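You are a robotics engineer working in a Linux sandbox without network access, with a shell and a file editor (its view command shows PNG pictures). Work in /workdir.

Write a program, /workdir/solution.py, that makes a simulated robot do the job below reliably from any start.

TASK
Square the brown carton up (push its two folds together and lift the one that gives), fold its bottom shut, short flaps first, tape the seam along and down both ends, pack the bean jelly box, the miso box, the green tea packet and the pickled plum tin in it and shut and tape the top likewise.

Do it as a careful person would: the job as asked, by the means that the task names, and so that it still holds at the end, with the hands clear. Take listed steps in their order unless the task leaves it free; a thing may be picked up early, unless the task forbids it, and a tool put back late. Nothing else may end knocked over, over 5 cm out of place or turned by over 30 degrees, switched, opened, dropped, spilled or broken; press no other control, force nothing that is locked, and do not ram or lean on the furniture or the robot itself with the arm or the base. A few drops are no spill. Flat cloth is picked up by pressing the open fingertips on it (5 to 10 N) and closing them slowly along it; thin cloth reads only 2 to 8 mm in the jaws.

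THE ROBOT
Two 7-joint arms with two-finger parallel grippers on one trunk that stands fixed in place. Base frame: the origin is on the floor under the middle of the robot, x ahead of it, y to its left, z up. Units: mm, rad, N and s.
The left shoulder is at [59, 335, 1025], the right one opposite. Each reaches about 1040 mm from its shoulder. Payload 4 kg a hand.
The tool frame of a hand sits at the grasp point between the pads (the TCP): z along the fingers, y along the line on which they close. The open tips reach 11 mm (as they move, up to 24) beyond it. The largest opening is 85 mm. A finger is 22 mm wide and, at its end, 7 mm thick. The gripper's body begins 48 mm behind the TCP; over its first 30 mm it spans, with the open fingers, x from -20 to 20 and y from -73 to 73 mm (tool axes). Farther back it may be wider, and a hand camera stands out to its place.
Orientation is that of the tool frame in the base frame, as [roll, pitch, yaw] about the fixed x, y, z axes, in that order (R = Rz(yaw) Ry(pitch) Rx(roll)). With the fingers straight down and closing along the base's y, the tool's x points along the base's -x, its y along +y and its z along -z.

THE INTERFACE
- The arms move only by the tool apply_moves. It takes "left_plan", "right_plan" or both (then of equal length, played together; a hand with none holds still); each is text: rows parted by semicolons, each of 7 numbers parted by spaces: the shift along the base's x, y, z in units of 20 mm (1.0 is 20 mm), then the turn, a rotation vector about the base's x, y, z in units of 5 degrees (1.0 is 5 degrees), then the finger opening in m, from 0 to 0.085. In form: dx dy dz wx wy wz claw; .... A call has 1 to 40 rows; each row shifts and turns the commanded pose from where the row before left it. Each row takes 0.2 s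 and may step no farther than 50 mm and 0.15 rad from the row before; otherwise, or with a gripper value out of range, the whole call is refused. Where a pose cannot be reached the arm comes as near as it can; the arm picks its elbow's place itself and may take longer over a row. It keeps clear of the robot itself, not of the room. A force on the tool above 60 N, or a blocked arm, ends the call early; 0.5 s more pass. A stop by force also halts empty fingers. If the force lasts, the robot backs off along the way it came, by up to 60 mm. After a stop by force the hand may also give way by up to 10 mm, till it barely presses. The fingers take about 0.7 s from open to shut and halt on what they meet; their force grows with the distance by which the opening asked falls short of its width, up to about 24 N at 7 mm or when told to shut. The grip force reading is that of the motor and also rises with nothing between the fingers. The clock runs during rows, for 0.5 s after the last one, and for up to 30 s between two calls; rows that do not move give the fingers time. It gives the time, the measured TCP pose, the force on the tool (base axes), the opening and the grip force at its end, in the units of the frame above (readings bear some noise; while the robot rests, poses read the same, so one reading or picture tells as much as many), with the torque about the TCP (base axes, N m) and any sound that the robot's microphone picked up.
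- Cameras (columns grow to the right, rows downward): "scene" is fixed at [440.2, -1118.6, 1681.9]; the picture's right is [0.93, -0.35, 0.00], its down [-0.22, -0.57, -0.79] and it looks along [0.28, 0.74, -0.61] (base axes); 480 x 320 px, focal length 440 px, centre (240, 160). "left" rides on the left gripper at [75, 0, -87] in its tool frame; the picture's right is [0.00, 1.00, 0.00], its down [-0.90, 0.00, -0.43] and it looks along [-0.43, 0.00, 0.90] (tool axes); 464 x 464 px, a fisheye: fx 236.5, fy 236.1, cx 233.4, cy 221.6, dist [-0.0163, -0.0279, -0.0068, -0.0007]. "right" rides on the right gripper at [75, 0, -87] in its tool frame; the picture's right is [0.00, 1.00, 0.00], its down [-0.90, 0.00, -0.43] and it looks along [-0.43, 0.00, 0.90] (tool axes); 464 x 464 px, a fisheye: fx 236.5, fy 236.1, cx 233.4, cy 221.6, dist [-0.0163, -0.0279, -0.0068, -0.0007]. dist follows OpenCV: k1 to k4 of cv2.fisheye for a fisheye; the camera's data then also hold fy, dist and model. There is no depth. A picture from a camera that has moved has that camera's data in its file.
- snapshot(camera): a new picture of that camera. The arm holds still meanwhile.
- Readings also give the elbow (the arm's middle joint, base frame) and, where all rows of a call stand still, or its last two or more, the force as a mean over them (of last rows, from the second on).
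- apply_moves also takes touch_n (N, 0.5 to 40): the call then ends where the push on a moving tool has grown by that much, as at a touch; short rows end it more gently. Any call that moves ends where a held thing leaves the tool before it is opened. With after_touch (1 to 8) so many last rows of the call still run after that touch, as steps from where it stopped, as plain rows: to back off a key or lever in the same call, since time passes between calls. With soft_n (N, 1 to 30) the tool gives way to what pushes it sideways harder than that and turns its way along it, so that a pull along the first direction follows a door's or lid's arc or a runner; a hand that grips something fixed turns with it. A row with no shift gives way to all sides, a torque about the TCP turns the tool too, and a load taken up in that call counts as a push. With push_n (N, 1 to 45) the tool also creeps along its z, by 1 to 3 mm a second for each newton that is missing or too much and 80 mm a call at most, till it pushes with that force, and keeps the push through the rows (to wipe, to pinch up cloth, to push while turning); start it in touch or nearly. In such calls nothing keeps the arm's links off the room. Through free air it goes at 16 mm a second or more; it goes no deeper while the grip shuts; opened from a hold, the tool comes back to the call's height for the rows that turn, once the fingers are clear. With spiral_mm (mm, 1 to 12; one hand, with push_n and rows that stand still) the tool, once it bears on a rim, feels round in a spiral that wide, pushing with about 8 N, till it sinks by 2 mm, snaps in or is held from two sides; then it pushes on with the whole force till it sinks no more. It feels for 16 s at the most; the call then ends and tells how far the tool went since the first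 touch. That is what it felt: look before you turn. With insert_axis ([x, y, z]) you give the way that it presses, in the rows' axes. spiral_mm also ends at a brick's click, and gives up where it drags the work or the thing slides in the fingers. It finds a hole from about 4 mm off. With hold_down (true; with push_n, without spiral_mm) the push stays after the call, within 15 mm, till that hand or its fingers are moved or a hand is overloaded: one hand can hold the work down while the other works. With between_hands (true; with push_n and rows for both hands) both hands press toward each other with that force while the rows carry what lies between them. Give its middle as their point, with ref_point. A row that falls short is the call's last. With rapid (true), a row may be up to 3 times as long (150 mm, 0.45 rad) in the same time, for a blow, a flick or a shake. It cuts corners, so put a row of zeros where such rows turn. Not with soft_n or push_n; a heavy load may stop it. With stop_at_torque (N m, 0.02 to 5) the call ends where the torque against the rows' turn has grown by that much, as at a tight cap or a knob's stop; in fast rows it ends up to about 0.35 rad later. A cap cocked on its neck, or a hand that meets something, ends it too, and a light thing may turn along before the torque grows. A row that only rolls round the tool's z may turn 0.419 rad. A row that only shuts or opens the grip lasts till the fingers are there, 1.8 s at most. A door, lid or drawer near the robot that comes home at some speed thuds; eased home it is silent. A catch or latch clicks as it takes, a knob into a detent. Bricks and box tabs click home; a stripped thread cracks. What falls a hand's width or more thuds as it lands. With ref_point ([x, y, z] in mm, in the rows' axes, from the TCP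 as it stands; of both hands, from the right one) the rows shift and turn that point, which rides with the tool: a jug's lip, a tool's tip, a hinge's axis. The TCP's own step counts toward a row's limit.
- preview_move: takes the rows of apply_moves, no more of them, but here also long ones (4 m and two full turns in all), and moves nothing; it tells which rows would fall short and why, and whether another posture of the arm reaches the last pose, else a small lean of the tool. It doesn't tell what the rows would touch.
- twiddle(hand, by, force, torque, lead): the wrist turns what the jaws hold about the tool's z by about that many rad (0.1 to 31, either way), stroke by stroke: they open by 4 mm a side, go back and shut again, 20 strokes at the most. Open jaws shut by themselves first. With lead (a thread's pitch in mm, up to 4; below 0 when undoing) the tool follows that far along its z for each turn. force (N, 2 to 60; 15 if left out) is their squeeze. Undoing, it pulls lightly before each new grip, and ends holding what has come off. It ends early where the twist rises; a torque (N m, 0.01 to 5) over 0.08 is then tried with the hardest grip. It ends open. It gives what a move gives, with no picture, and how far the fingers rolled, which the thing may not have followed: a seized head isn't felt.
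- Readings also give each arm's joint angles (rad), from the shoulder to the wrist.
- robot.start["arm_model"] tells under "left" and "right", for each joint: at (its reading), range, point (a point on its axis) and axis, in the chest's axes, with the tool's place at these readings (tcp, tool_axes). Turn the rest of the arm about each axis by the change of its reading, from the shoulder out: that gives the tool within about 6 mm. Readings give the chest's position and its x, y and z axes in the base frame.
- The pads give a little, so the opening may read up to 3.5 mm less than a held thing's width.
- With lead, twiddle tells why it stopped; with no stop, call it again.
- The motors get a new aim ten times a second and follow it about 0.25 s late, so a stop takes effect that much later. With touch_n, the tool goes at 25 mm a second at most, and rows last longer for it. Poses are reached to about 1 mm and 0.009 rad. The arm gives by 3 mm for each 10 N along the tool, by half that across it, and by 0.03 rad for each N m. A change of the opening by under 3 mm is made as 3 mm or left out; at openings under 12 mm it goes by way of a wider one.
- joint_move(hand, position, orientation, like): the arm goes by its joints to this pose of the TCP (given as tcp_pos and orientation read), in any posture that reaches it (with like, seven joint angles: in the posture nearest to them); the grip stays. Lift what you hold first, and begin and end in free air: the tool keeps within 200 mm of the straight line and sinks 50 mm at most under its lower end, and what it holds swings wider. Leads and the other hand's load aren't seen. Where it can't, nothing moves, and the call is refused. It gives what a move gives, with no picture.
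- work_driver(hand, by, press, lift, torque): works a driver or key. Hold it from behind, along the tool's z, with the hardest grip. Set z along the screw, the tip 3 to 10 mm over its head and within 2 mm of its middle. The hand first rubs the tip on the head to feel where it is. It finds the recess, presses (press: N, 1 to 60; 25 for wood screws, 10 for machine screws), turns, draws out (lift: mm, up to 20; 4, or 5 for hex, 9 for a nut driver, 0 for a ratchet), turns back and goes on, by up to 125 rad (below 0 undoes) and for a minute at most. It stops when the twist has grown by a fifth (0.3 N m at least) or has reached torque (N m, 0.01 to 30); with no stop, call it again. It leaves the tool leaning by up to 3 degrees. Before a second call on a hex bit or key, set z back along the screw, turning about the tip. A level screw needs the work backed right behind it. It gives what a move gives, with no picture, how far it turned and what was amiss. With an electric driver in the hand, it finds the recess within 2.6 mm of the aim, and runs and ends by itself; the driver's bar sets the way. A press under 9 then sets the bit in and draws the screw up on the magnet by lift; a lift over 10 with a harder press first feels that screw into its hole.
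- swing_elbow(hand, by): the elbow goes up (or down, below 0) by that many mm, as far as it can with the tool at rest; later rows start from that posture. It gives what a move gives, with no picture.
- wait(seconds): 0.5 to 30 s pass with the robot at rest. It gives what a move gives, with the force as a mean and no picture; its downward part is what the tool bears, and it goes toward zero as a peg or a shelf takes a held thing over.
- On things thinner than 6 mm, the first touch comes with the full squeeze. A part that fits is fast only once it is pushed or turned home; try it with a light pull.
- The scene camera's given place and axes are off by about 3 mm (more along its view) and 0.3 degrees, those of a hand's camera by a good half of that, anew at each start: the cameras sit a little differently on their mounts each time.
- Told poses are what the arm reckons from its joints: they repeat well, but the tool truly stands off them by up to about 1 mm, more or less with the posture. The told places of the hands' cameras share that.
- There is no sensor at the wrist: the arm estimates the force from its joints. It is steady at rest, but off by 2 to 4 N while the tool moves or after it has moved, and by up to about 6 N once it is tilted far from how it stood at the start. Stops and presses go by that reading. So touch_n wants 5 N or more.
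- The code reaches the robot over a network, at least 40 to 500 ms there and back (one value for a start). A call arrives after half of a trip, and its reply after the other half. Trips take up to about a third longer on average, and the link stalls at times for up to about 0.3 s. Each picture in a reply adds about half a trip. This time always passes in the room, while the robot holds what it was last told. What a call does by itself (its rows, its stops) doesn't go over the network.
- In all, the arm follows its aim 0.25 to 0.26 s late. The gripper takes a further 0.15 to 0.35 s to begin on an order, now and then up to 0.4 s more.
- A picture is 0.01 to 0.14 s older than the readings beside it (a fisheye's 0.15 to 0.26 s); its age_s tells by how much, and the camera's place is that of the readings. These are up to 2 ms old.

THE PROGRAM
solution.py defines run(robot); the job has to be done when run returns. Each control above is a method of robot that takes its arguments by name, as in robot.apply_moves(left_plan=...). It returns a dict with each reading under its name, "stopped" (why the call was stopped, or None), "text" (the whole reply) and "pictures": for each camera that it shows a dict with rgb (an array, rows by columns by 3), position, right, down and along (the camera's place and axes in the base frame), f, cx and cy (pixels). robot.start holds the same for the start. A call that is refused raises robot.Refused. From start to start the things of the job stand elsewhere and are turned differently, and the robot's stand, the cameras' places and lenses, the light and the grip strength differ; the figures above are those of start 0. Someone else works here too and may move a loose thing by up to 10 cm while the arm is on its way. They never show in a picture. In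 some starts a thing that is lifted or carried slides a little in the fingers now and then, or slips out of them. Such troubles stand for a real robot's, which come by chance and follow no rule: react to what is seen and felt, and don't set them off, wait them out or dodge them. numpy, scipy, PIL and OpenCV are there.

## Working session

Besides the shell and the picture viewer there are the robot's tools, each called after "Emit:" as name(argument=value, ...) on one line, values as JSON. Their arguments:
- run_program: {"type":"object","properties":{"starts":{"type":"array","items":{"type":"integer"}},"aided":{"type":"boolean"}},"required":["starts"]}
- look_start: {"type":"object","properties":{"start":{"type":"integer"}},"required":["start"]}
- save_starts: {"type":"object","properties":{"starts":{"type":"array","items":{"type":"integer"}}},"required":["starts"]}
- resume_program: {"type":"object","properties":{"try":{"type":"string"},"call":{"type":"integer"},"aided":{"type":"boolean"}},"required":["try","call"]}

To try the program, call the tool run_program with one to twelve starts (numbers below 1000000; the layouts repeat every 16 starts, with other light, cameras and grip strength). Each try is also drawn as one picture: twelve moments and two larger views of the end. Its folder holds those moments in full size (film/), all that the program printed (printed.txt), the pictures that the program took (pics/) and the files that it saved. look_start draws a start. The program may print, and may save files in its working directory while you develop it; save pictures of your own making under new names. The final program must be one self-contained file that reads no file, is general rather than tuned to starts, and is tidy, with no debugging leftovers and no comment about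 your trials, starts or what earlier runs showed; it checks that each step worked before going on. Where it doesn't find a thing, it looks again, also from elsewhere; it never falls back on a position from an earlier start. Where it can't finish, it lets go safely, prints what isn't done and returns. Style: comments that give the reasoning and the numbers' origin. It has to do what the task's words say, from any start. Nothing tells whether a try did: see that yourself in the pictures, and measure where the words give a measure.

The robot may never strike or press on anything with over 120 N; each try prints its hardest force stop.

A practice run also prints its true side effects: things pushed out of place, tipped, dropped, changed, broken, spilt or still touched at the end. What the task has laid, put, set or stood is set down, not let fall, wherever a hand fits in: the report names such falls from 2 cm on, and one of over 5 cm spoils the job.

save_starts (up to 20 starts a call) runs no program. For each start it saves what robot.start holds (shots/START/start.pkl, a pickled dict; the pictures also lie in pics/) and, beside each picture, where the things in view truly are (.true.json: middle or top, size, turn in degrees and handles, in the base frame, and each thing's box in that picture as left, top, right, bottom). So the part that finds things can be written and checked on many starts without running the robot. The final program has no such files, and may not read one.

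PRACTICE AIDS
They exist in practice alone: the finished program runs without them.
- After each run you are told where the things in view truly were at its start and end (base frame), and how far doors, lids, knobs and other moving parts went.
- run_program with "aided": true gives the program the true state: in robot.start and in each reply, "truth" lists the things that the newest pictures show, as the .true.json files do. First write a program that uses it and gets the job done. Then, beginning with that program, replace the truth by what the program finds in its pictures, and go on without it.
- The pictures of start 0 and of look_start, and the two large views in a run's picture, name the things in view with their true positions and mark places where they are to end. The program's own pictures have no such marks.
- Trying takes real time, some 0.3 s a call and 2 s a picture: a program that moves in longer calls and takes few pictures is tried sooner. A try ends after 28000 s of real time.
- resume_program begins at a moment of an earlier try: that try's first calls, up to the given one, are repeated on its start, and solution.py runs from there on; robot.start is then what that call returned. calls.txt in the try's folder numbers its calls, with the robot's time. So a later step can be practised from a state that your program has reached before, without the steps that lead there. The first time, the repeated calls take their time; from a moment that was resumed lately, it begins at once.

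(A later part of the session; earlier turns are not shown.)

```bash
cd /workdir; cat src/50_motion.py; sed -n 195,425p src/70_plans.py
```

```text
# ---------------------------------------------------------------------------------------
# Moving
# ---------------------------------------------------------------------------------------

class Bot:
    """The robot, with its last readings and the poses that its hands were last told."""

    def __init__(self, robot):
        self.robot, self.last, self.heard = robot, robot.start, []
        self.carrying, self.random = set(), np.random.default_rng(0)
        self.trail = []     # the rows since the hands last began something, each as poses by hand
        self.arms = {h: Arm(robot.start, h) for h in HANDS}
        self.told = {h: Pose(self.place(h), self.tool(h), min(85.0, self.gap(h))) for h in HANDS}

    def place(self, hand):
        return np.array(self.last[hand + "_tcp_pos"], float)

    def tool(self, hand):
        return Rotation.from_euler("xyz", self.last[hand + "_orientation"]).as_matrix()

    def gap(self, hand):
        return float(self.last[hand + "_finger_gap"])

    def force(self, hand):
        return np.array(self.last[hand + "_force"], float)

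    def joints(self, hand):
        return np.array(self.last[hand + "_joint angles"], float)

    def balls(self, hand, loaded=True):
        balls = self.arms[hand].balls(self.joints(hand), self.gap(hand))
        return balls if loaded else balls[:len(balls) - len(self.arms[hand].load)]

    def call(self, control, **arguments):
        self.last = {**self.last, **getattr(self.robot, control)(**arguments)}
        self.heard += re.findall(r"rip|snap", " ".join(re.findall(r"heard:.*", self.last["text"])))    # the tape's sounds
        for hand in self.carrying:
            if self.gap(hand) < 12 or re.search(r"(%s hand\)|^[^(]*): the held thing left" % hand, self.last["stopped"] or ""):
                self.halted()
                self.carrying, self.trail = set(), []
                raise Slipped("it slipped out of the fingers")

    def halted(self):
        """After a stop the robot goes on from where the hands are."""
        self.told = {h: Pose(self.place(h), self.tool(h), self.told[h].gap) for h in HANDS}

    def go(self, ways, step=20.0, angle=0.1, **options):
        """Takes the hands through lists of poses together, in rows of at most step mm and angle rad.

        Tells whether a touch that was asked for ended the move; any other stop is Trouble.
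        """
        rows, last = [], {h: self.told[h] for h in ways}
        for poses in zip(*ways.values()):
            poses = dict(zip(ways, poses))
            lines = {h: between((last[h].place, last[h].tool), (p.place, p.tool), step, angle) for h, p in poses.items()}
            parts = max(n for n, _ in lines.values())
            rows += [{h: Pose(*lines[h][1](t), np.interp(t, (0, 1), (last[h].gap, p.gap))) for h, p in poses.items()}
                     for t in np.linspace(0, 1, parts + 1)[1:]]
            last = poses
        while rows:
            self.call("apply_moves", **{h + "_plan": self.write(h, [row[h] for row in rows[:40]]) for h in ways}, **options)
            stop = re.search(r"(stopped in|out of reach.*?|fell short.*?) row (\d+).*", self.last["text"])
            done = int(stop.group(2)) if stop else 40
            self.trail, rows = self.trail + rows[:done], rows[done:]
            if stop or self.last["stopped"]:
                self.halted()
                if "as much as was asked" in self.last["text"]:
                    return True
                # Card that leaves two open tips is taken for a lost load and ends the call too: then go on.
                if "the held thing left" not in self.last["text"]:
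                    raise Stopped("a move was stopped: %s" % (self.last["stopped"] or "out of reach"))
                rows = rows or self.trail[-1:]
        return False

    def retreat(self):
        """Takes the hands back along the way that they came; if that is blocked by now, back along their fingers."""
        trail, self.trail = self.trail[-2::-1], []
        for hands, rows in itertools.groupby(trail, key=tuple):
            rows = list(rows)
            self.carrying -= {h for h in hands if any(row[h].gap for row in rows)}
            if self.go({h: [row[h] for row in rows] for h in hands}, 45, 0.14, touch_n=25):
                for hand in {h for row in trail for h in row if self.told[h].place[2] < TABLE + 350}:
                    self.go({hand: [self.told[hand].back(80) + Z * 40]}, touch_n=25)
                break
        self.trail = []

    def write(self, hand, poses):
        """Poses as the text of rows, in the interface's units, within its limits of 50 mm and 0.15 rad."""
        rows = []
        for pose in poses:
            told = self.told[hand]
            shift, spin = pose.place - told.place, rotvec(pose.tool @ told.tool.T)
            shift, spin = shift * min(1, 49 / (norm(shift) + 1e-9)), spin * min(1, 0.148 / (norm(spin) + 1e-9))
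            rows.append(" ".join("%.5f" % n for n in (*shift / 20, *np.degrees(spin) / 5, pose.gap / 1000)))
            self.told[hand] = Pose(told.place + shift, Rotation.from_rotvec(spin).as_matrix() @ told.tool, pose.gap)
        return ";".join(rows)

    def play(self, plan, *stages, shift=None, gap=None, only=None, **options):
        """Plays stages of a plan; if given, with a correction to each hand's places, another opening, or one hand only."""
        ways = {h: [(p if gap is None else p.opened(gap)) + (shift or {}).get(h, 0) for p in way]
                for h, way in plan.poses(*stages).items() if only in (None, h)}
        return self.go(ways, **options)

    def grip(self, **gaps):
        self.go({h: [self.told[h].opened(gap)] for h, gap in gaps.items()})

    def begin(self, plan, solids):
        """Brings the hands to a plan's first poses, in the postures that it needs."""
        first, self.trail = {h: way[0] for h, way in plan.poses(plan.stages[0]).items() if h not in plan.busy}, []
        gaps = {h: p.gap for h, p in first.items() if abs(p.gap - self.told[h].gap) > 3}
        if gaps:
            self.grip(**gaps)
        for attempt in range(7):
            if attempt == 2 and len(first) == 2:    # each hand is in the other one's way
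                coming = {h: np.vstack([self.balls(h), self.arms[h].balls(plan.joints[h][0], self.gap(h))]) for h in HANDS}
                self.begin(best_plan(self, "make way", [(plan_aside, h, self.told[h], solids, coming[OTHER[h]]) for h in HANDS]), solids)
            for hand in list(first)[::(1, -1)[attempt % 2]]:
                route = find_route(self.arms[hand], self.joints(hand), plan.joints[hand][0], self.gap(hand),
                                   solids, self.balls(OTHER[hand]), attempt)
                if route and self.travel(hand, route, first[hand], 1 / (1 + attempt / 2)):
                    del first[hand]
                self.trail = []
            if not first:
                self.trail = [{h: self.told[h] for h in plan.ways}]
                return
        raise NoWay("no free way for the arms")

    def travel(self, hand, route, end, stride):
        """Tells whether the arm kept to the route. joint_move finds no long ways, so it gets strides of some rad."""
        def pose(q):
            place, tool = (a[0] for a in self.arms[hand].forward(q[None])[:2])
            return end if np.allclose(q, route[-1]) else Pose(place, tool, end.gap)

        for start, goal in zip(route, route[1:]):
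            stops = np.linspace(start, goal, int(np.abs(goal - start).max() / stride) + 2)
            for before, q in zip(stops, stops[1:]):
                aimed = pose(q).opened(self.told[hand].gap)
                try:
                    self.call("joint_move", hand=hand, position=aimed.place.tolist(), like=q.tolist(),
                              orientation=Rotation.from_matrix(aimed.tool).as_euler("xyz").tolist())
                    if self.last["stopped"]:
                        self.halted()
                        raise Stopped("an arm was stopped on its way: %s" % self.last["stopped"])
                    self.told[hand] = aimed
                except self.robot.Refused:
                    # Rows can do what joint_move won't; if they fall short, there is another route from there.
                    with contextlib.suppress(Stopped):
                        self.go({hand: [pose(p).opened(aimed.gap) for p in np.linspace(before, q, 7)[1:]]}, 35, 0.12)
                if np.abs(self.joints(hand) - q).max() > 0.35 or norm(self.told[hand].place - aimed.place) > 1:
                    return False
        return True

def on_edge(carton, wall, angle, shift, tilt, tool):
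    """The end of shut fingers, which tilt outward, leads an upper flap over by its edge.

    A fresh crease (0.27 N m short, 0.62 N m long) is far stiffer than the carton (1 N) is heavy,
    so a push on the flap's face would shove the carton away. Bearing down on the edge keeps
    the force steep enough for the table's friction (0.45) to hold.
    """
    carton = carton.folded(wall, angle)
    out, tip = carton.wall(wall)[1], carton.flap(wall)[1]
    point, into = carton.on_flap(wall, FLAP - 1, shift)
    pose = touch(point, tool, 0, -Z * col(cosd(tilt)) - out * col(sind(tilt)))
    # Once the flap lies flatter than the fingers' end, their outer corner bears on its face.
    sunk = dot(pose.place - touch(point, tool, 0, into).place, into) * (angle + tilt > 90)
    return (pose - into * col(sunk)).pressing(into * min(angle / 6, 2) - tip * np.interp(angle, (25, 50, 76), (9, 4, 0)))


def plan_crease(plan, hand, carton, wall, deepest, around):
    """A hand folds a short flap into the carton and lets it go; it springs back to 0.58 of that angle.

    The fingers never leave their place on the edge: sliding, they would drag the carton along.
    """
    out, begin = carton.wall(wall)[1], max(carton.flaps[1, wall] - 4, 0)
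    tilt, lean, roll = plan.some(-2, 28), plan.some(-50, 50), plan.any(0, 90, 180, 270)
    shift, later = plan.some(-45, 45), (plan.some(-30, 20), plan.some(-30, 30))
    plan.cost = {hand: np.abs(tilt - 12) / 200 + np.abs(lean) / 400 + np.abs(shift) / 300 + (roll % 180 == 0) / 10 + norm(vec(*later)) / 300}

    def push(angle):
        late = np.interp(angle, (50, 95), (0, 1))
        tool = over_edge(out, tilt + later[0] * late, lean + later[1] * late, roll)
        return on_edge(carton, wall, angle, np.cross(Z, out) * col(shift), tilt + later[0] * late, tool)

    plan.add("start", around(carton), **{hand: push(begin).pressing(0 * Z).back(15) + Z * 18})
    plan.add("near", around(carton), **{hand: push(begin).pressing(0 * Z) + Z * 10})
    for angle in (*np.arange(begin, deepest - 3, 12.5), deepest):
        plan.add("fold", around(carton.folded(wall, angle)), **{hand: push(angle)})
    plan.result = carton.folded(wall, 0.58 * deepest)
    free = push(80).pressing(0 * Z)
    for pose in (push(min(deepest, 98)).pressing(0 * Z), free, free + Z * 45):
        plan.add("leave", around(carton.folded(wall, deepest)), **{hand: pose})
    plan.add("leave", around(plan.result), **{hand: free.back(20) + Z * 70})


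def plan_span(plan, hand, carton, wall, around, waiting):
    """Open fingers press both short flaps down, beside the seam; left half open, these would jam the long flaps.

    The fingers span 100 mm, the flaps' tips as they stand nearly as much. So the tilted hand first
    takes the wall's flap down to 80 degrees, where its tip is nearest to the other's, and then catches that.
    The other hand is in the pose waiting meanwhile.
    """
    other, out, own = (wall + 2) % 4, carton.wall(wall)[1], carton.axes[:, 1] * SIDE[hand]
    aside, lean, roll = plan.some(20, 46), plan.some(-12, 20), plan.any(0, 180)
    plan.cost[hand] = np.abs(lean - 6) / 300 + np.abs(aside - 36) / 200

    def add(stage, state, rises=(0, 0), shift=0, press=0):
        one, two = (state.on_flap(i, FLAP, own * col(aside))[0] + Z * rise for i, rise in zip((wall, other), rises))
        tilt = np.degrees(np.arctan2((two - one)[0, 2], (one - two)[0] @ out))
        tool = over_edge(out, tilt, lean * (np.cross(out, Z) @ own), roll)
        pose = touch((one + two) / 2 + out * shift, tool, 85, -Z * cosd(tilt) - out * sind(tilt))
        plan.add(stage, around(state), **{hand: pose.pressing(-Z * press), OTHER[hand]: waiting})

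    tipped = carton.folded(wall, max(80, carton.flaps[1, wall]))
    add("start", carton, (44, 60), 7)
    add("over", carton, (6, 28), 7)
    add("catch", tipped, (0, 10))
    add("catch", tipped.folded(other, tipped.flaps[1, wall]), press=2)
    add("span", carton.folded([wall, other], SPANNED), press=4)


SPANNED = 94.0  # the angle to which the short flaps are pressed
HOLD = 15.0     # aimed this far below the top, a hand presses with about 20 N; the four flaps push back with 14


def plan_long_flap(plan, hand, carton, around, short=None, later=None):
    """A hand folds the long flap on its side and presses it down.

    For the first long flap the other hand spans the short ones, beginning with the wall short, and then withdraws.
    The left hand will then spread its fingers aslant over the seam to hold both flaps, near the
    end where the tape arrives last: so it turns their line level and 35 degrees or more off the seam.
    later is the other arm's balls by then, if it has no part in this plan.
    """
    wall, other = 1 + SIDE[hand], OTHER[hand]
    along, across, _ = carton.axes.T
    out = across * SIDE[hand]
    tilt, lean, roll = plan.some(16, 30), plan.some(-58, 58), plan.any(0, 90, 180, 270)
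    tool, more = over_edge(out, tilt, lean, roll), plan.some(0, 35)
    shift = along * col(plan.some(-42, -10) if hand == "left" else plan.some(22 if short else -25, 70))
    radius = plan.some(38, 56)
    plan.cost = {hand: (roll % 180 == 0) / 20 + more / 500 + (56 - radius) / 200}

    def push(angle):
        if angle <= 50:
            return on_edge(carton, wall, angle, shift, tilt, tool)
        # From here on the fingers slide down the face, away from the seam; the other hand keeps the carton in place.
        late = (angle - 50) / 40
        point, into = carton.folded(wall, angle).on_flap(wall, FLAP + (radius - FLAP) * late, shift)
        return touch(point, turn(np.cross(Z, out), more * late) @ tool, 0, into).pressing(into * 3)

    begin = push(max(carton.flaps[1, wall] - 4, 0)).pressing(0 * Z)
    if short:
        plan_span(plan, other, carton, short, around, begin + Z * 35 + out * 45)
        carton, spanning = carton.folded([1, 3], SPANNED), plan.ways[other][-1].pressing(0 * Z)
    else:
        plan.add("start", around(carton), **{hand: begin + Z * 35 + out * 20})
    plan.add("near", around(carton), **{hand: begin + Z * 8})
    for angle in (0, 12, 25, 38, 50, 63, 76, 90):
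        plan.result = carton.folded(wall, angle)
        if angle > carton.flaps[1, wall] - 8:
            plan.add("fold", around(plan.result), **{hand: push(angle)})
    plan.add("press", around(plan.result), **{hand: push(90).pressing(-Z * HOLD)})
    if short:
        plan.add("withdraw", around(plan.result), **{other: spanning.back(110)})
        plan.add("withdraw", around(plan.result), **{other: spanning.back(110) + heading(bearing(-out) + plan.some(-90, 90)) * 70})
    shut = around(carton.folded([0, 2], 90))
    if hand == "right":
        plan.other[len(plan.stages)] = later
        plan.add("wait", shut, right=push(90))
        plan.add("leave", shut, right=push(90) + Z * 20)
        plan.add("leave", shut, right=push(90).back(110) + Z * 70)
        return
    finger, point = plan.any(-1, 1), plan.result.on_flap(wall, radius, shift)[0]
    least = np.degrees(np.arcsin((WIDE / 2 - radius + 18) / (62 + TIP_THICK)))
    level_tool = aim(bearing(out) + least + (66 - least) * plan.some(0, 1), plan.some(28, 70), 90 - 90 * finger)
    plan.cost["left"] = plan.cost["left"] + norm(rotvec(level_tool @ flip(push(90).tool))) / 10
    turning = between((point, push(90).tool), (point, level_tool), 1, 1)[1]
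    for t in np.linspace(0, 1, 7):
        plan.add("turn", around(plan.result), left=touch(point, turning(t)[1], 0, -Z).pressing(-Z * 9))
    # The finger that is farther from the seam stays where it is, the other one goes over.
    plan.other[len(plan.stages)] = later
    for gap in (0, 15, 30, 45, 62):
        plan.add("spread", shut, left=touch(point, level_tool, gap, -Z, -finger))
    plan.add("hold", shut, left=touch(point, level_tool, 62, -Z, -finger).pressing(-Z * HOLD))


def gun_grip(slant=60, spot=-48):
    """The tool's place and axes in the gun's frame, the fingers slant degrees off the handle.

    The pads resist only 0.28 N m about their closing line, so to carry the gun they hold the handle near the roll.
    """
    return vec(spot, HANDLE_Y, 0), frame(vec(cosd(slant), 0, -sind(slant)), -Y)


def at_gun(gun, grip, gap):
    return Pose(gun.centre + apply(gun.axes, grip[0]), gun.axes @ grip[1], gap)


def plan_gun(plan, gun, grip, solids, gap=50):
    """Down to the gun as it lies and up with it; or, backward, putting it down."""
    pose, rearward = at_gun(gun, grip, gap), plan.some(0, 60)
    plan.cost = {"right": rearward / 300}
    high = pose + Z * col(plan.some(120, 160)) - gun.axes[:, 0] * col(rearward)
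    plan.add("start", solids, right=high)
    plan.add("hover", solids, right=pose.back(30) + Z * 35)
    plan.add("on", solids, right=pose)
    plan.add("up", solids, right=pose + Z * 25)
    plan.add("up", solids, right=high)


def plan_gun_slide(plan, gun, goal, solids):
    """The right hand, held flat for reach, takes the gun by its handle's end and slides it to goal."""
    grip = gun_grip(plan.some(28, 60), plan.some(-135, -100))
    before, after = (np.vstack([solids, thing.solids()]) for thing in (gun, goal))
    plan.add("start", before, right=at_gun(gun, grip, 50).back(50) + Z * 75)
    plan.add("hover", before, right=at_gun(gun, grip, 50).back(30) + Z * 35)
    plan.add("on", before, right=at_gun(gun, grip, 50))
    plan.add("slide", solids, right=at_gun(goal, grip, 50))
    plan.add("leave", after, right=at_gun(goal, grip, 50).back(30) + Z * 15)
    plan.add("leave", after, right=at_gun(goal, grip, 50).back(50) + Z * 75)
    plan.result = goal


TAB = 46.0      # how far the tape runs down each end: nearly half its height


def plan_tape(plan, carton, grip, holding, solids):
    """The roller goes up the far end, along the seam and down the near end, where the blade cuts.

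    The handle leans toward the way of travel. On the near end the blade meets the card when that
    lean is 42 degrees: so the gun comes down at well over that, and is then tipped to cut.
    The left hand, holding, keeps both flaps down till 80 mm of tape do so; then it makes way
    and presses beside the seam, which keeps the carton from sliding.
    """
    plan.busy, plan.through = ("left",), ("right",)
    far, end = carton.axes[:, 0], LONG / 2 + CARD
    top = carton.centre + Z * (HIGH / 2 + CARD)
    first, middle, last = plan.some(-25, 8), plan.some(0, 40), plan.some(54, 59)
    plan.cost = {"right": np.abs(first + 8) / 200}

    point, into = carton.on_flap(2, plan.some(14, 24), far * col(plan.some(-45, 45)))
    brace = touch(point, turn(far, plan.some(-25, 0)) @ turn(Z, plan.some(-50, 8)) @ holding.tool, 0, into)

    def add(stage, point, normal, lean, press=0.0, off=0.0, **left):
        nose = -Z * col(cosd(lean)) + far * col(sind(lean))
        side = far * col(cosd(lean)) + Z * col(sind(lean))
        axes = np.stack([nose, side, np.cross(nose, side)], -1)
        out = Z * cosd(normal) + far * sind(normal)
        place = top + point + out * (ROLLER_RADIUS + off) + axes @ (grip[0] - ROLLER)
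        plan.add(stage, solids[:1] if "cut" in stage else solids, right=Pose(place, axes @ grip[1], 0, -out * press), **left)

    add("start", far * end - Z * TAB, 90, first, off=26, left=holding.pressing(-Z * HOLD))
    for depth in (TAB, *np.linspace(TAB, 8, 5)):
        add("up", far * end - Z * depth, 90, first, 12)
    # Round an edge the push eases off: else the roller hangs on it, and the gun is prised out of line.
    for normal, press, t in ((75, 8, 0), (45, 2, 0.08), (15, 5, 0.16)):
        add("on", far * end, normal, first + (middle - first) * t, press)
    for way, t in ((8, 0.25), (25, 0.45), (45, 0.65), (65, 0.85), (85, 1)):
        add("on", far * (end - way), 0, first + (middle - first) * t, 10)
    plan.add("make way", solids, left=holding + Z * 16)
    plan.add("make way", solids, left=brace + Z * 16)
    plan.add("brace", solids, left=brace.pressing(-Z * HOLD))
    for t in np.linspace(0, 1, 7):
        add("along", far * (end - 85 - 110 * t), 0, middle + (last - middle) * t, 10)
    add("along", -far * end, 0, last, 8)
    add("along", -far * end, -25, last, 3)
    add("along", -far * end, -60, last)
    add("along", -far * end - Z * 10, -90, last)     # below the short flap's crease, which forms a ledge
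    for depth in (12, *np.linspace(12, TAB - 2, 8)):
        add("down", -far * end - Z * depth, -90, last, 12)
    add("cut", -far * end - Z * (TAB - 2), -90, 40, 11)
    add("cut again", -far * end - Z * (TAB - 2), -90, 33, 13)
    add("leave", -far * end - Z * TAB, -90, 40, off=12)
    add("leave", -far * end + Z * 20, -90, 32, off=55)
    plan.add("let go", solids, left=brace + Z * 25)
    plan.add("let go", solids, left=brace.back(70) + Z * 70)


def plan_pack(plan, hand, thing, carton, foot, solids_at_tray, solids):
    """A hand takes a thing by its long sides and stands it in the carton with the middle of its foot at foot."""
    size, lengthwise = thing.outline()
    round_ = thing.name == TIN and abs(thing.axes[2, 2]) > 0.7
    along, across, _ = carton.axes.T
```

```bash
cd /workdir; cat src/10_geometry.py src/20_body.py | head -340
```

```text
"""Squares a flat carton, shuts and tapes its bottom, packs it, and shuts and tapes its top.

Every step looks (a model of the thing is fitted to the hands' pictures), plans (many ways
of holding the hands are tried against a model of the room and the robot), acts, and checks.
Lengths are in mm and angles in degrees, except for joint angles (rad).
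"""
import contextlib
import copy
import itertools
import re

import cv2
import numpy as np
from scipy.spatial.distance import cdist
from scipy.spatial.transform import Rotation

X, Y, Z = np.eye(3)
NOTHING = np.zeros((0, 15))     # no blocks
HANDS = ("left", "right")
OTHER = {"left": "right", "right": "left"}
SIDE = {"left": 1, "right": -1}


class Trouble(Exception):
    """A step could not be planned, was stopped, or did not have its effect."""


class NoWay(Trouble):
    """No pose or route was found for a step; nothing has been touched."""


class Stopped(Trouble):
    """The robot ended a move early."""


class Slipped(Trouble):
    """A carried thing has left the fingers."""


# ---------------------------------------------------------------------------------------
# Geometry. All of it broadcasts, so that hundreds of candidates are handled at once.
# ---------------------------------------------------------------------------------------

def vec(*parts):
    return np.stack(np.broadcast_arrays(*parts), -1).astype(float)


def col(numbers):
    return np.asarray(numbers, float)[..., None]


def norm(v):
    return np.linalg.norm(v, axis=-1)


def unit(v):
    return v / col(norm(v))


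def dot(a, b):
    return (a * b).sum(-1)


def cosd(angle):
    return np.cos(np.radians(angle))


def sind(angle):
    return np.sin(np.radians(angle))


def heading(angle):
    return vec(cosd(angle), sind(angle), 0)


def bearing(v):
    return np.degrees(np.arctan2(v[..., 1], v[..., 0]))


def wrap(angle, period=360):
    return (angle + period / 2) % period - period / 2


def level(point, z=0.0):
    """The point at another height."""
    return vec(point[..., 0], point[..., 1], z)


def turn(axis, angle):
    """The matrix of a turn about a unit axis."""
    k = np.cross(np.eye(3), np.asarray(axis, float)[..., None, :])
    return np.eye(3) + col(col(sind(angle))) * k + col(col(1 - cosd(angle))) * (k @ k)


def apply(matrix, v):
    return (matrix @ col(v))[..., 0]


def flip(matrix):
    return np.swapaxes(matrix, -1, -2)


def frame(z, y):
    """Axes with this z, and y as near to the given one as can be."""
    z, y = np.broadcast_arrays(unit(z), y)
    y = unit(y - z * col(dot(y, z)))
    return np.stack([np.cross(y, z), y, z], -1)


def rotvec(matrix):
    return Rotation.from_matrix(matrix).as_rotvec()


def between(start, end, step, angle):
    """Poses (place, axes) from after start up to end, at most step mm and angle rad apart."""
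    shift, spin = end[0] - start[0], rotvec(end[1] @ flip(start[1]))
    return max(1, int(np.ceil(max(norm(shift).max() / step, norm(spin).max() / angle) - 1e-6))), \
        lambda t: (start[0] + shift * t, Rotation.from_rotvec(spin * t).as_matrix() @ start[1])


def solid(centre, axes, half):
    """A block as one row: centre, axes, half sizes."""
    return np.concatenate([centre, np.ravel(axes), half])[None]


def corners(solids):
    signs = np.array(list(itertools.product((-1, 1), repeat=3)))
    return solids[:, None, :3] + (signs * solids[:, None, 12:]) @ flip(solids[:, 3:12].reshape(-1, 3, 3))


def distance(points, solids, matters=np.inf):
    """How far each point is from the nearest block (below 0 inside one); beyond matters, at least that far."""
    flat = points.reshape(-1, 3).astype(np.float32).T
    axes = flip(solids[:, 3:12].reshape(-1, 3, 3)).astype(np.float32)
    middle, half = apply(axes, solids[:, :3]).astype(np.float32), solids[:, 12:].astype(np.float32)
    low, high = flat.min(1), flat.max(1)
    least = (np.abs(axes @ (high + low) / 2 - middle) - np.abs(axes) @ (high - low) / 2 - half).max(1)
    close = least <= max(matters, least.min())
    over = [np.abs(axes[close, i] @ flat - middle[close, i, None]) - half[close, i, None] for i in range(3)]
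    outside = np.sqrt(sum(np.maximum(o, 0) ** 2 for o in over))
    inside = np.minimum(np.maximum(np.maximum(over[0], over[1]), over[2]), 0)
    return (outside + inside).min(0).reshape(points.shape[:-1])


def distance_to_balls(points, balls):
    """How far each point is from the nearest ball (rows of x, y, z, radius)."""
    return (cdist(balls[:, :3], points.reshape(-1, 3)) - balls[:, 3:4]).min(0).reshape(points.shape[:-1])


# ---------------------------------------------------------------------------------------
# The robot's body, as balls: rows of x, y, z, radius, and the room that is wanted round it.
# ---------------------------------------------------------------------------------------

TIP_WIDTH, TIP_THICK = 22.0, 7.3
WRIST = 310.0               # from the wrist's centre to the TCP, by the arm model
REACH = (245.0, 728.0)      # from the shoulder to the wrist's centre, at the elbow's two limits
BENT = 0.42                 # a wrist that is bent by this much (rad) is well clear of straight


def tip_reach(gap):
    """How far the tips stand beyond the TCP: 11 mm when open, 23.5 when shut, on an arc."""
    return np.interp(gap, [0, 20, 40, 60, 85], [23.5, 23.3, 22, 18.5, 11])


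# Tool frame. The camera's outer face (x = 96) and the box opposite (x = -52.5) were measured
# by touch, the rest in pictures of the hand.
HAND_BODY = np.array(
    [(0, y, -64, 19, 10) for y in (-18, 0, 18)]
    + [(0, 0, -102, 34, 14), (0, 0, -130, 38, 16), (0, 0, -165, 44, 20), (56, 0, -112, 17, 14)]
    + [(x, y, z, 9, 10) for x, z in ((70, -90), (87, -91), (87, -107)) for y in (-12, 12)]
    + [(-42, y, z, 10.5, 10) for y in (-15, 15) for z in (-93, -110)]
    + [(x, y, -152, 24, 14) for x, y in ((58, -34), (58, 0), (58, 34), (28, -28), (28, 28))]
    + [(0, 0, z, 47, 25) for z in (-205, -250)], float)


def hand_balls(gap):
    """The hand at an opening. The tips' balls are mere points, as tips are meant to touch."""
    end, pad = tip_reach(gap), gap / 2 + TIP_THICK / 2
    crank = np.interp(gap, [0, 40, 60, 85], [39, 18, 8, -7])    # the linkage's first link, 32 mm long
    knuckle, knuckle_z = 30.6 + 31.7 * cosd(crank), -83.5 + 31.7 * sind(crank)
    joint, joint_z = gap / 2 + 25, end - 51
    finger = [(7.3, pad, end - 3.7, 0, 3.6), (7.3, pad, end - 15, 2, 3.6), (7.3, pad + 1, end - 28, 4, 3.6),
              (6, pad + 7, end - 40, 8, 5), (7, joint, joint_z, 7, 7),
              (7, (joint + knuckle) / 2, (joint_z + knuckle_z) / 2, 7, 8), (7, knuckle, knuckle_z, 7, 8)]
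    both = [(sx * x, sy * y, z, r, room) for x, y, z, r, room in finger for sx in (-1, 1) for sy in (-1, 1)]
    return np.vstack([both, HAND_BODY])


# The links: (from joint, to joint, share of the way, radius, room). The elbow wants the most
# room, since the robot picks its place itself and may differ a little from the plan.
LINKS = np.array([(1, 3, 0.4, 52, 25), (1, 3, 0.6, 48, 30), (1, 3, 0.8, 52, 40), (1, 3, 1.0, 64, 45),
                  (3, 5, 0.3, 50, 40), (3, 5, 0.55, 48, 35), (3, 5, 0.8, 48, 30), (3, 5, 1.0, 55, 30)])


class Arm:
    """One arm's kinematics, for many postures at once."""

    def __init__(self, start, hand):
        model = start["arm_model"][hand]
        chest = np.array(start["chest position"], float)
        axes = Rotation.from_matrix(np.array(start["chest axes"], float).T).as_matrix()
        self.at = np.array(model["at"])
        self.low, self.high = np.array(model["range"]).T
        self.points = np.array(model["point"]) @ axes.T + chest
        self.axes = unit(np.array(model["axis"]) @ axes.T)
        self.tcp = axes @ np.array(model["tcp"]) + chest
        self.tool = axes @ Rotation.from_matrix(np.array(model["tool_axes"]).T).as_matrix()
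        self.shoulder = self.points[1]
        self.load = np.zeros((0, 5))    # what the hand holds, as balls in the tool frame

    def forward(self, q):
        """The TCP, the tool's axes, and a point on and the direction of each joint's axis."""
        spins = turn(self.axes, np.degrees(q - self.at))
        spin, shift = np.tile(np.eye(3), (len(q), 1, 1)), np.zeros((len(q), 3))
        points, axes = np.empty((2, len(q), 7, 3))
        for i in range(7):
            points[:, i], axes[:, i] = spin @ self.points[i] + shift, spin @ self.axes[i]
            spin = spin @ spins[:, i]
            shift = points[:, i] - spin @ self.points[i]
        return spin @ self.tcp + shift, spin @ self.tool, points, axes

    def track(self, q, place, tool, rounds, damping=1e-4):
        """Goes to a pose with the least joint motion, as the robot does in its rows.

        Gives the postures, what is left of the error (mm; a rad counts as 300), and the joints' places.
        """
        for left in range(rounds, -1, -1):
            now, axes, points, joint_axes = self.forward(q)
            spin = tool @ flip(axes)
            skew = (spin - flip(spin))[:, [2, 0, 1], [1, 2, 0]] / 2
            angle = np.arctan2(norm(skew), (np.trace(spin, axis1=1, axis2=2) - 1) / 2)
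            error = np.hstack([(place - now) / 1000, 0.3 * skew * col(angle / (norm(skew) + 1e-9))])
            if not left:
                return q, norm(error) * 1000, points
            jac = np.concatenate([np.cross(joint_axes, now[:, None] - points) / 1000, joint_axes * 0.3], 2)
            step = apply(jac, np.linalg.solve(flip(jac) @ jac + damping * np.eye(6), col(error))[..., 0])
            q = q + step * np.minimum(1, 0.6 / (np.abs(step).max(1, keepdims=True) + 1e-9))

    def stretch(self, place, tool):
        """How well a pose lies within reach: 1 is comfortable, 0 is at the limit."""
        span = norm(place - WRIST * tool[..., 2] - self.shoulder)
        return np.minimum((REACH[1] - span) / 30, (span - REACH[0]) / 40)

    def ease(self, q, through=False):
        """The same for the joints' limits and the straight postures, which the robot doesn't like to pass."""
        limits = np.delete(np.minimum(q - self.low, self.high - q), 3, 1) / (0.4, 0.3, 0.4, 0.4, 0.2, 0.5)
        return np.min([limits.min(1), np.abs(q[:, 5]) / 0.3 + through, q[:, 1] / 0.15, q[:, 3] / 0.15], 0)

    @staticmethod
    def elbow_rise(points):
        """How far the elbow stands above the line from shoulder to wrist. joint_move shuns less than 35 mm."""
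        line, upper = unit(points[:, 5] - points[:, 1]), points[:, 3] - points[:, 1]
        return upper[:, 2] - line[:, 2] * dot(upper, line)

    def spare(self, points, place):
        """The torque (N m) that the shoulder has left. With the arm's masses (kg) put at the elbow, the wrist
        and the TCP, it sags from 34 on; that takes the tape gun's 0.4 kg at the end of a nearly level arm.
        """
        elbow, wrist, tcp = points[:, 3] - self.shoulder, points[:, 5] - self.shoulder, place - self.shoulder
        return 34 - 9.81e-3 * dot(2.0 * elbow + 1.9 * wrist + (1.5 if len(self.load) else 1.1) * tcp, unit(level(elbow)))

    def hand(self, gap):
        return np.vstack([hand_balls(gap), self.load])

    @staticmethod
    def links(points):
        a, b = LINKS[:, :2].astype(int).T
        return points[:, a] + (points[:, b] - points[:, a]) * LINKS[:, 2:3]

    def body(self, q, gap):
        """The centres of all balls for each posture (links first), and their radius and room."""
        place, tool, points, _ = self.forward(q)
        hand = self.hand(gap)
        centres = np.concatenate([self.links(points), place[:, None] + hand[:, :3] @ flip(tool)], 1)
        return centres, np.vstack([LINKS[:, 3:], hand[:, 3:]])

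    def balls(self, q, gap):
        """One posture, as rows of x, y, z, radius."""
        centres, sizes = self.body(q[None], gap)
        return np.hstack([centres[0], sizes[:, :1]])


def aim(azimuth, lean, roll=0):
    """Tool axes for a hand that leans from upright toward an azimuth.

    With no roll the fingers close along a level line and the camera is on the upper side.
    """
    upright = np.column_stack([-X, Y, -Z])
    return turn(Z, azimuth) @ turn(Y, lean) @ upright @ turn(Z, roll)


def touch(point, tool, gap, toward, finger=0):
    """The pose in which the tips, going toward a direction, first meet something at a point.

    finger is +1 or -1 for the one finger on that side of the tool's y, or 0 for both.
    Within 5 degrees of flat, the middle of an edge counts instead of its corner.
    """
    lead = np.clip(12 * apply(flip(tool), toward), -1, 1)
    middle = finger * (gap + TIP_THICK) / 2
    half = np.where(finger == 0, gap / 2 + TIP_THICK, TIP_THICK / 2)
    corner = vec(lead[..., 0] * TIP_WIDTH / 2, middle + lead[..., 1] * half, tip_reach(gap))
    return Pose(point - apply(tool, corner), tool, gap)


class Pose:
    """A hand's place, axes and opening.

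    press is added to the place only when the move is made: the arm is springy (about
    0.75 mm for each N), so aiming past a surface sets the force on it.
    """

    def __init__(self, place, tool, gap, press=np.zeros(3)):
        self.place, self.tool, self.gap, self.press = place, tool, gap, press

    def __add__(self, shift):
        return Pose(self.place + shift, self.tool, self.gap, self.press)

    def __sub__(self, shift):
        return self + -shift

    def pressing(self, press):
        return Pose(self.place, self.tool, self.gap, press)

    def opened(self, gap):
        return Pose(self.place, self.tool, gap, self.press)

    def back(self, length):
        """Drawn back along the fingers."""
        return self - self.tool[..., 2] * length

    def carried(self, spin, start, end):
        """Moved with a thing that turns by spin while its point start goes to end."""
        return Pose(end + apply(spin, self.place - start), spin @ self.tool, self.gap, apply(spin, self.press))
```

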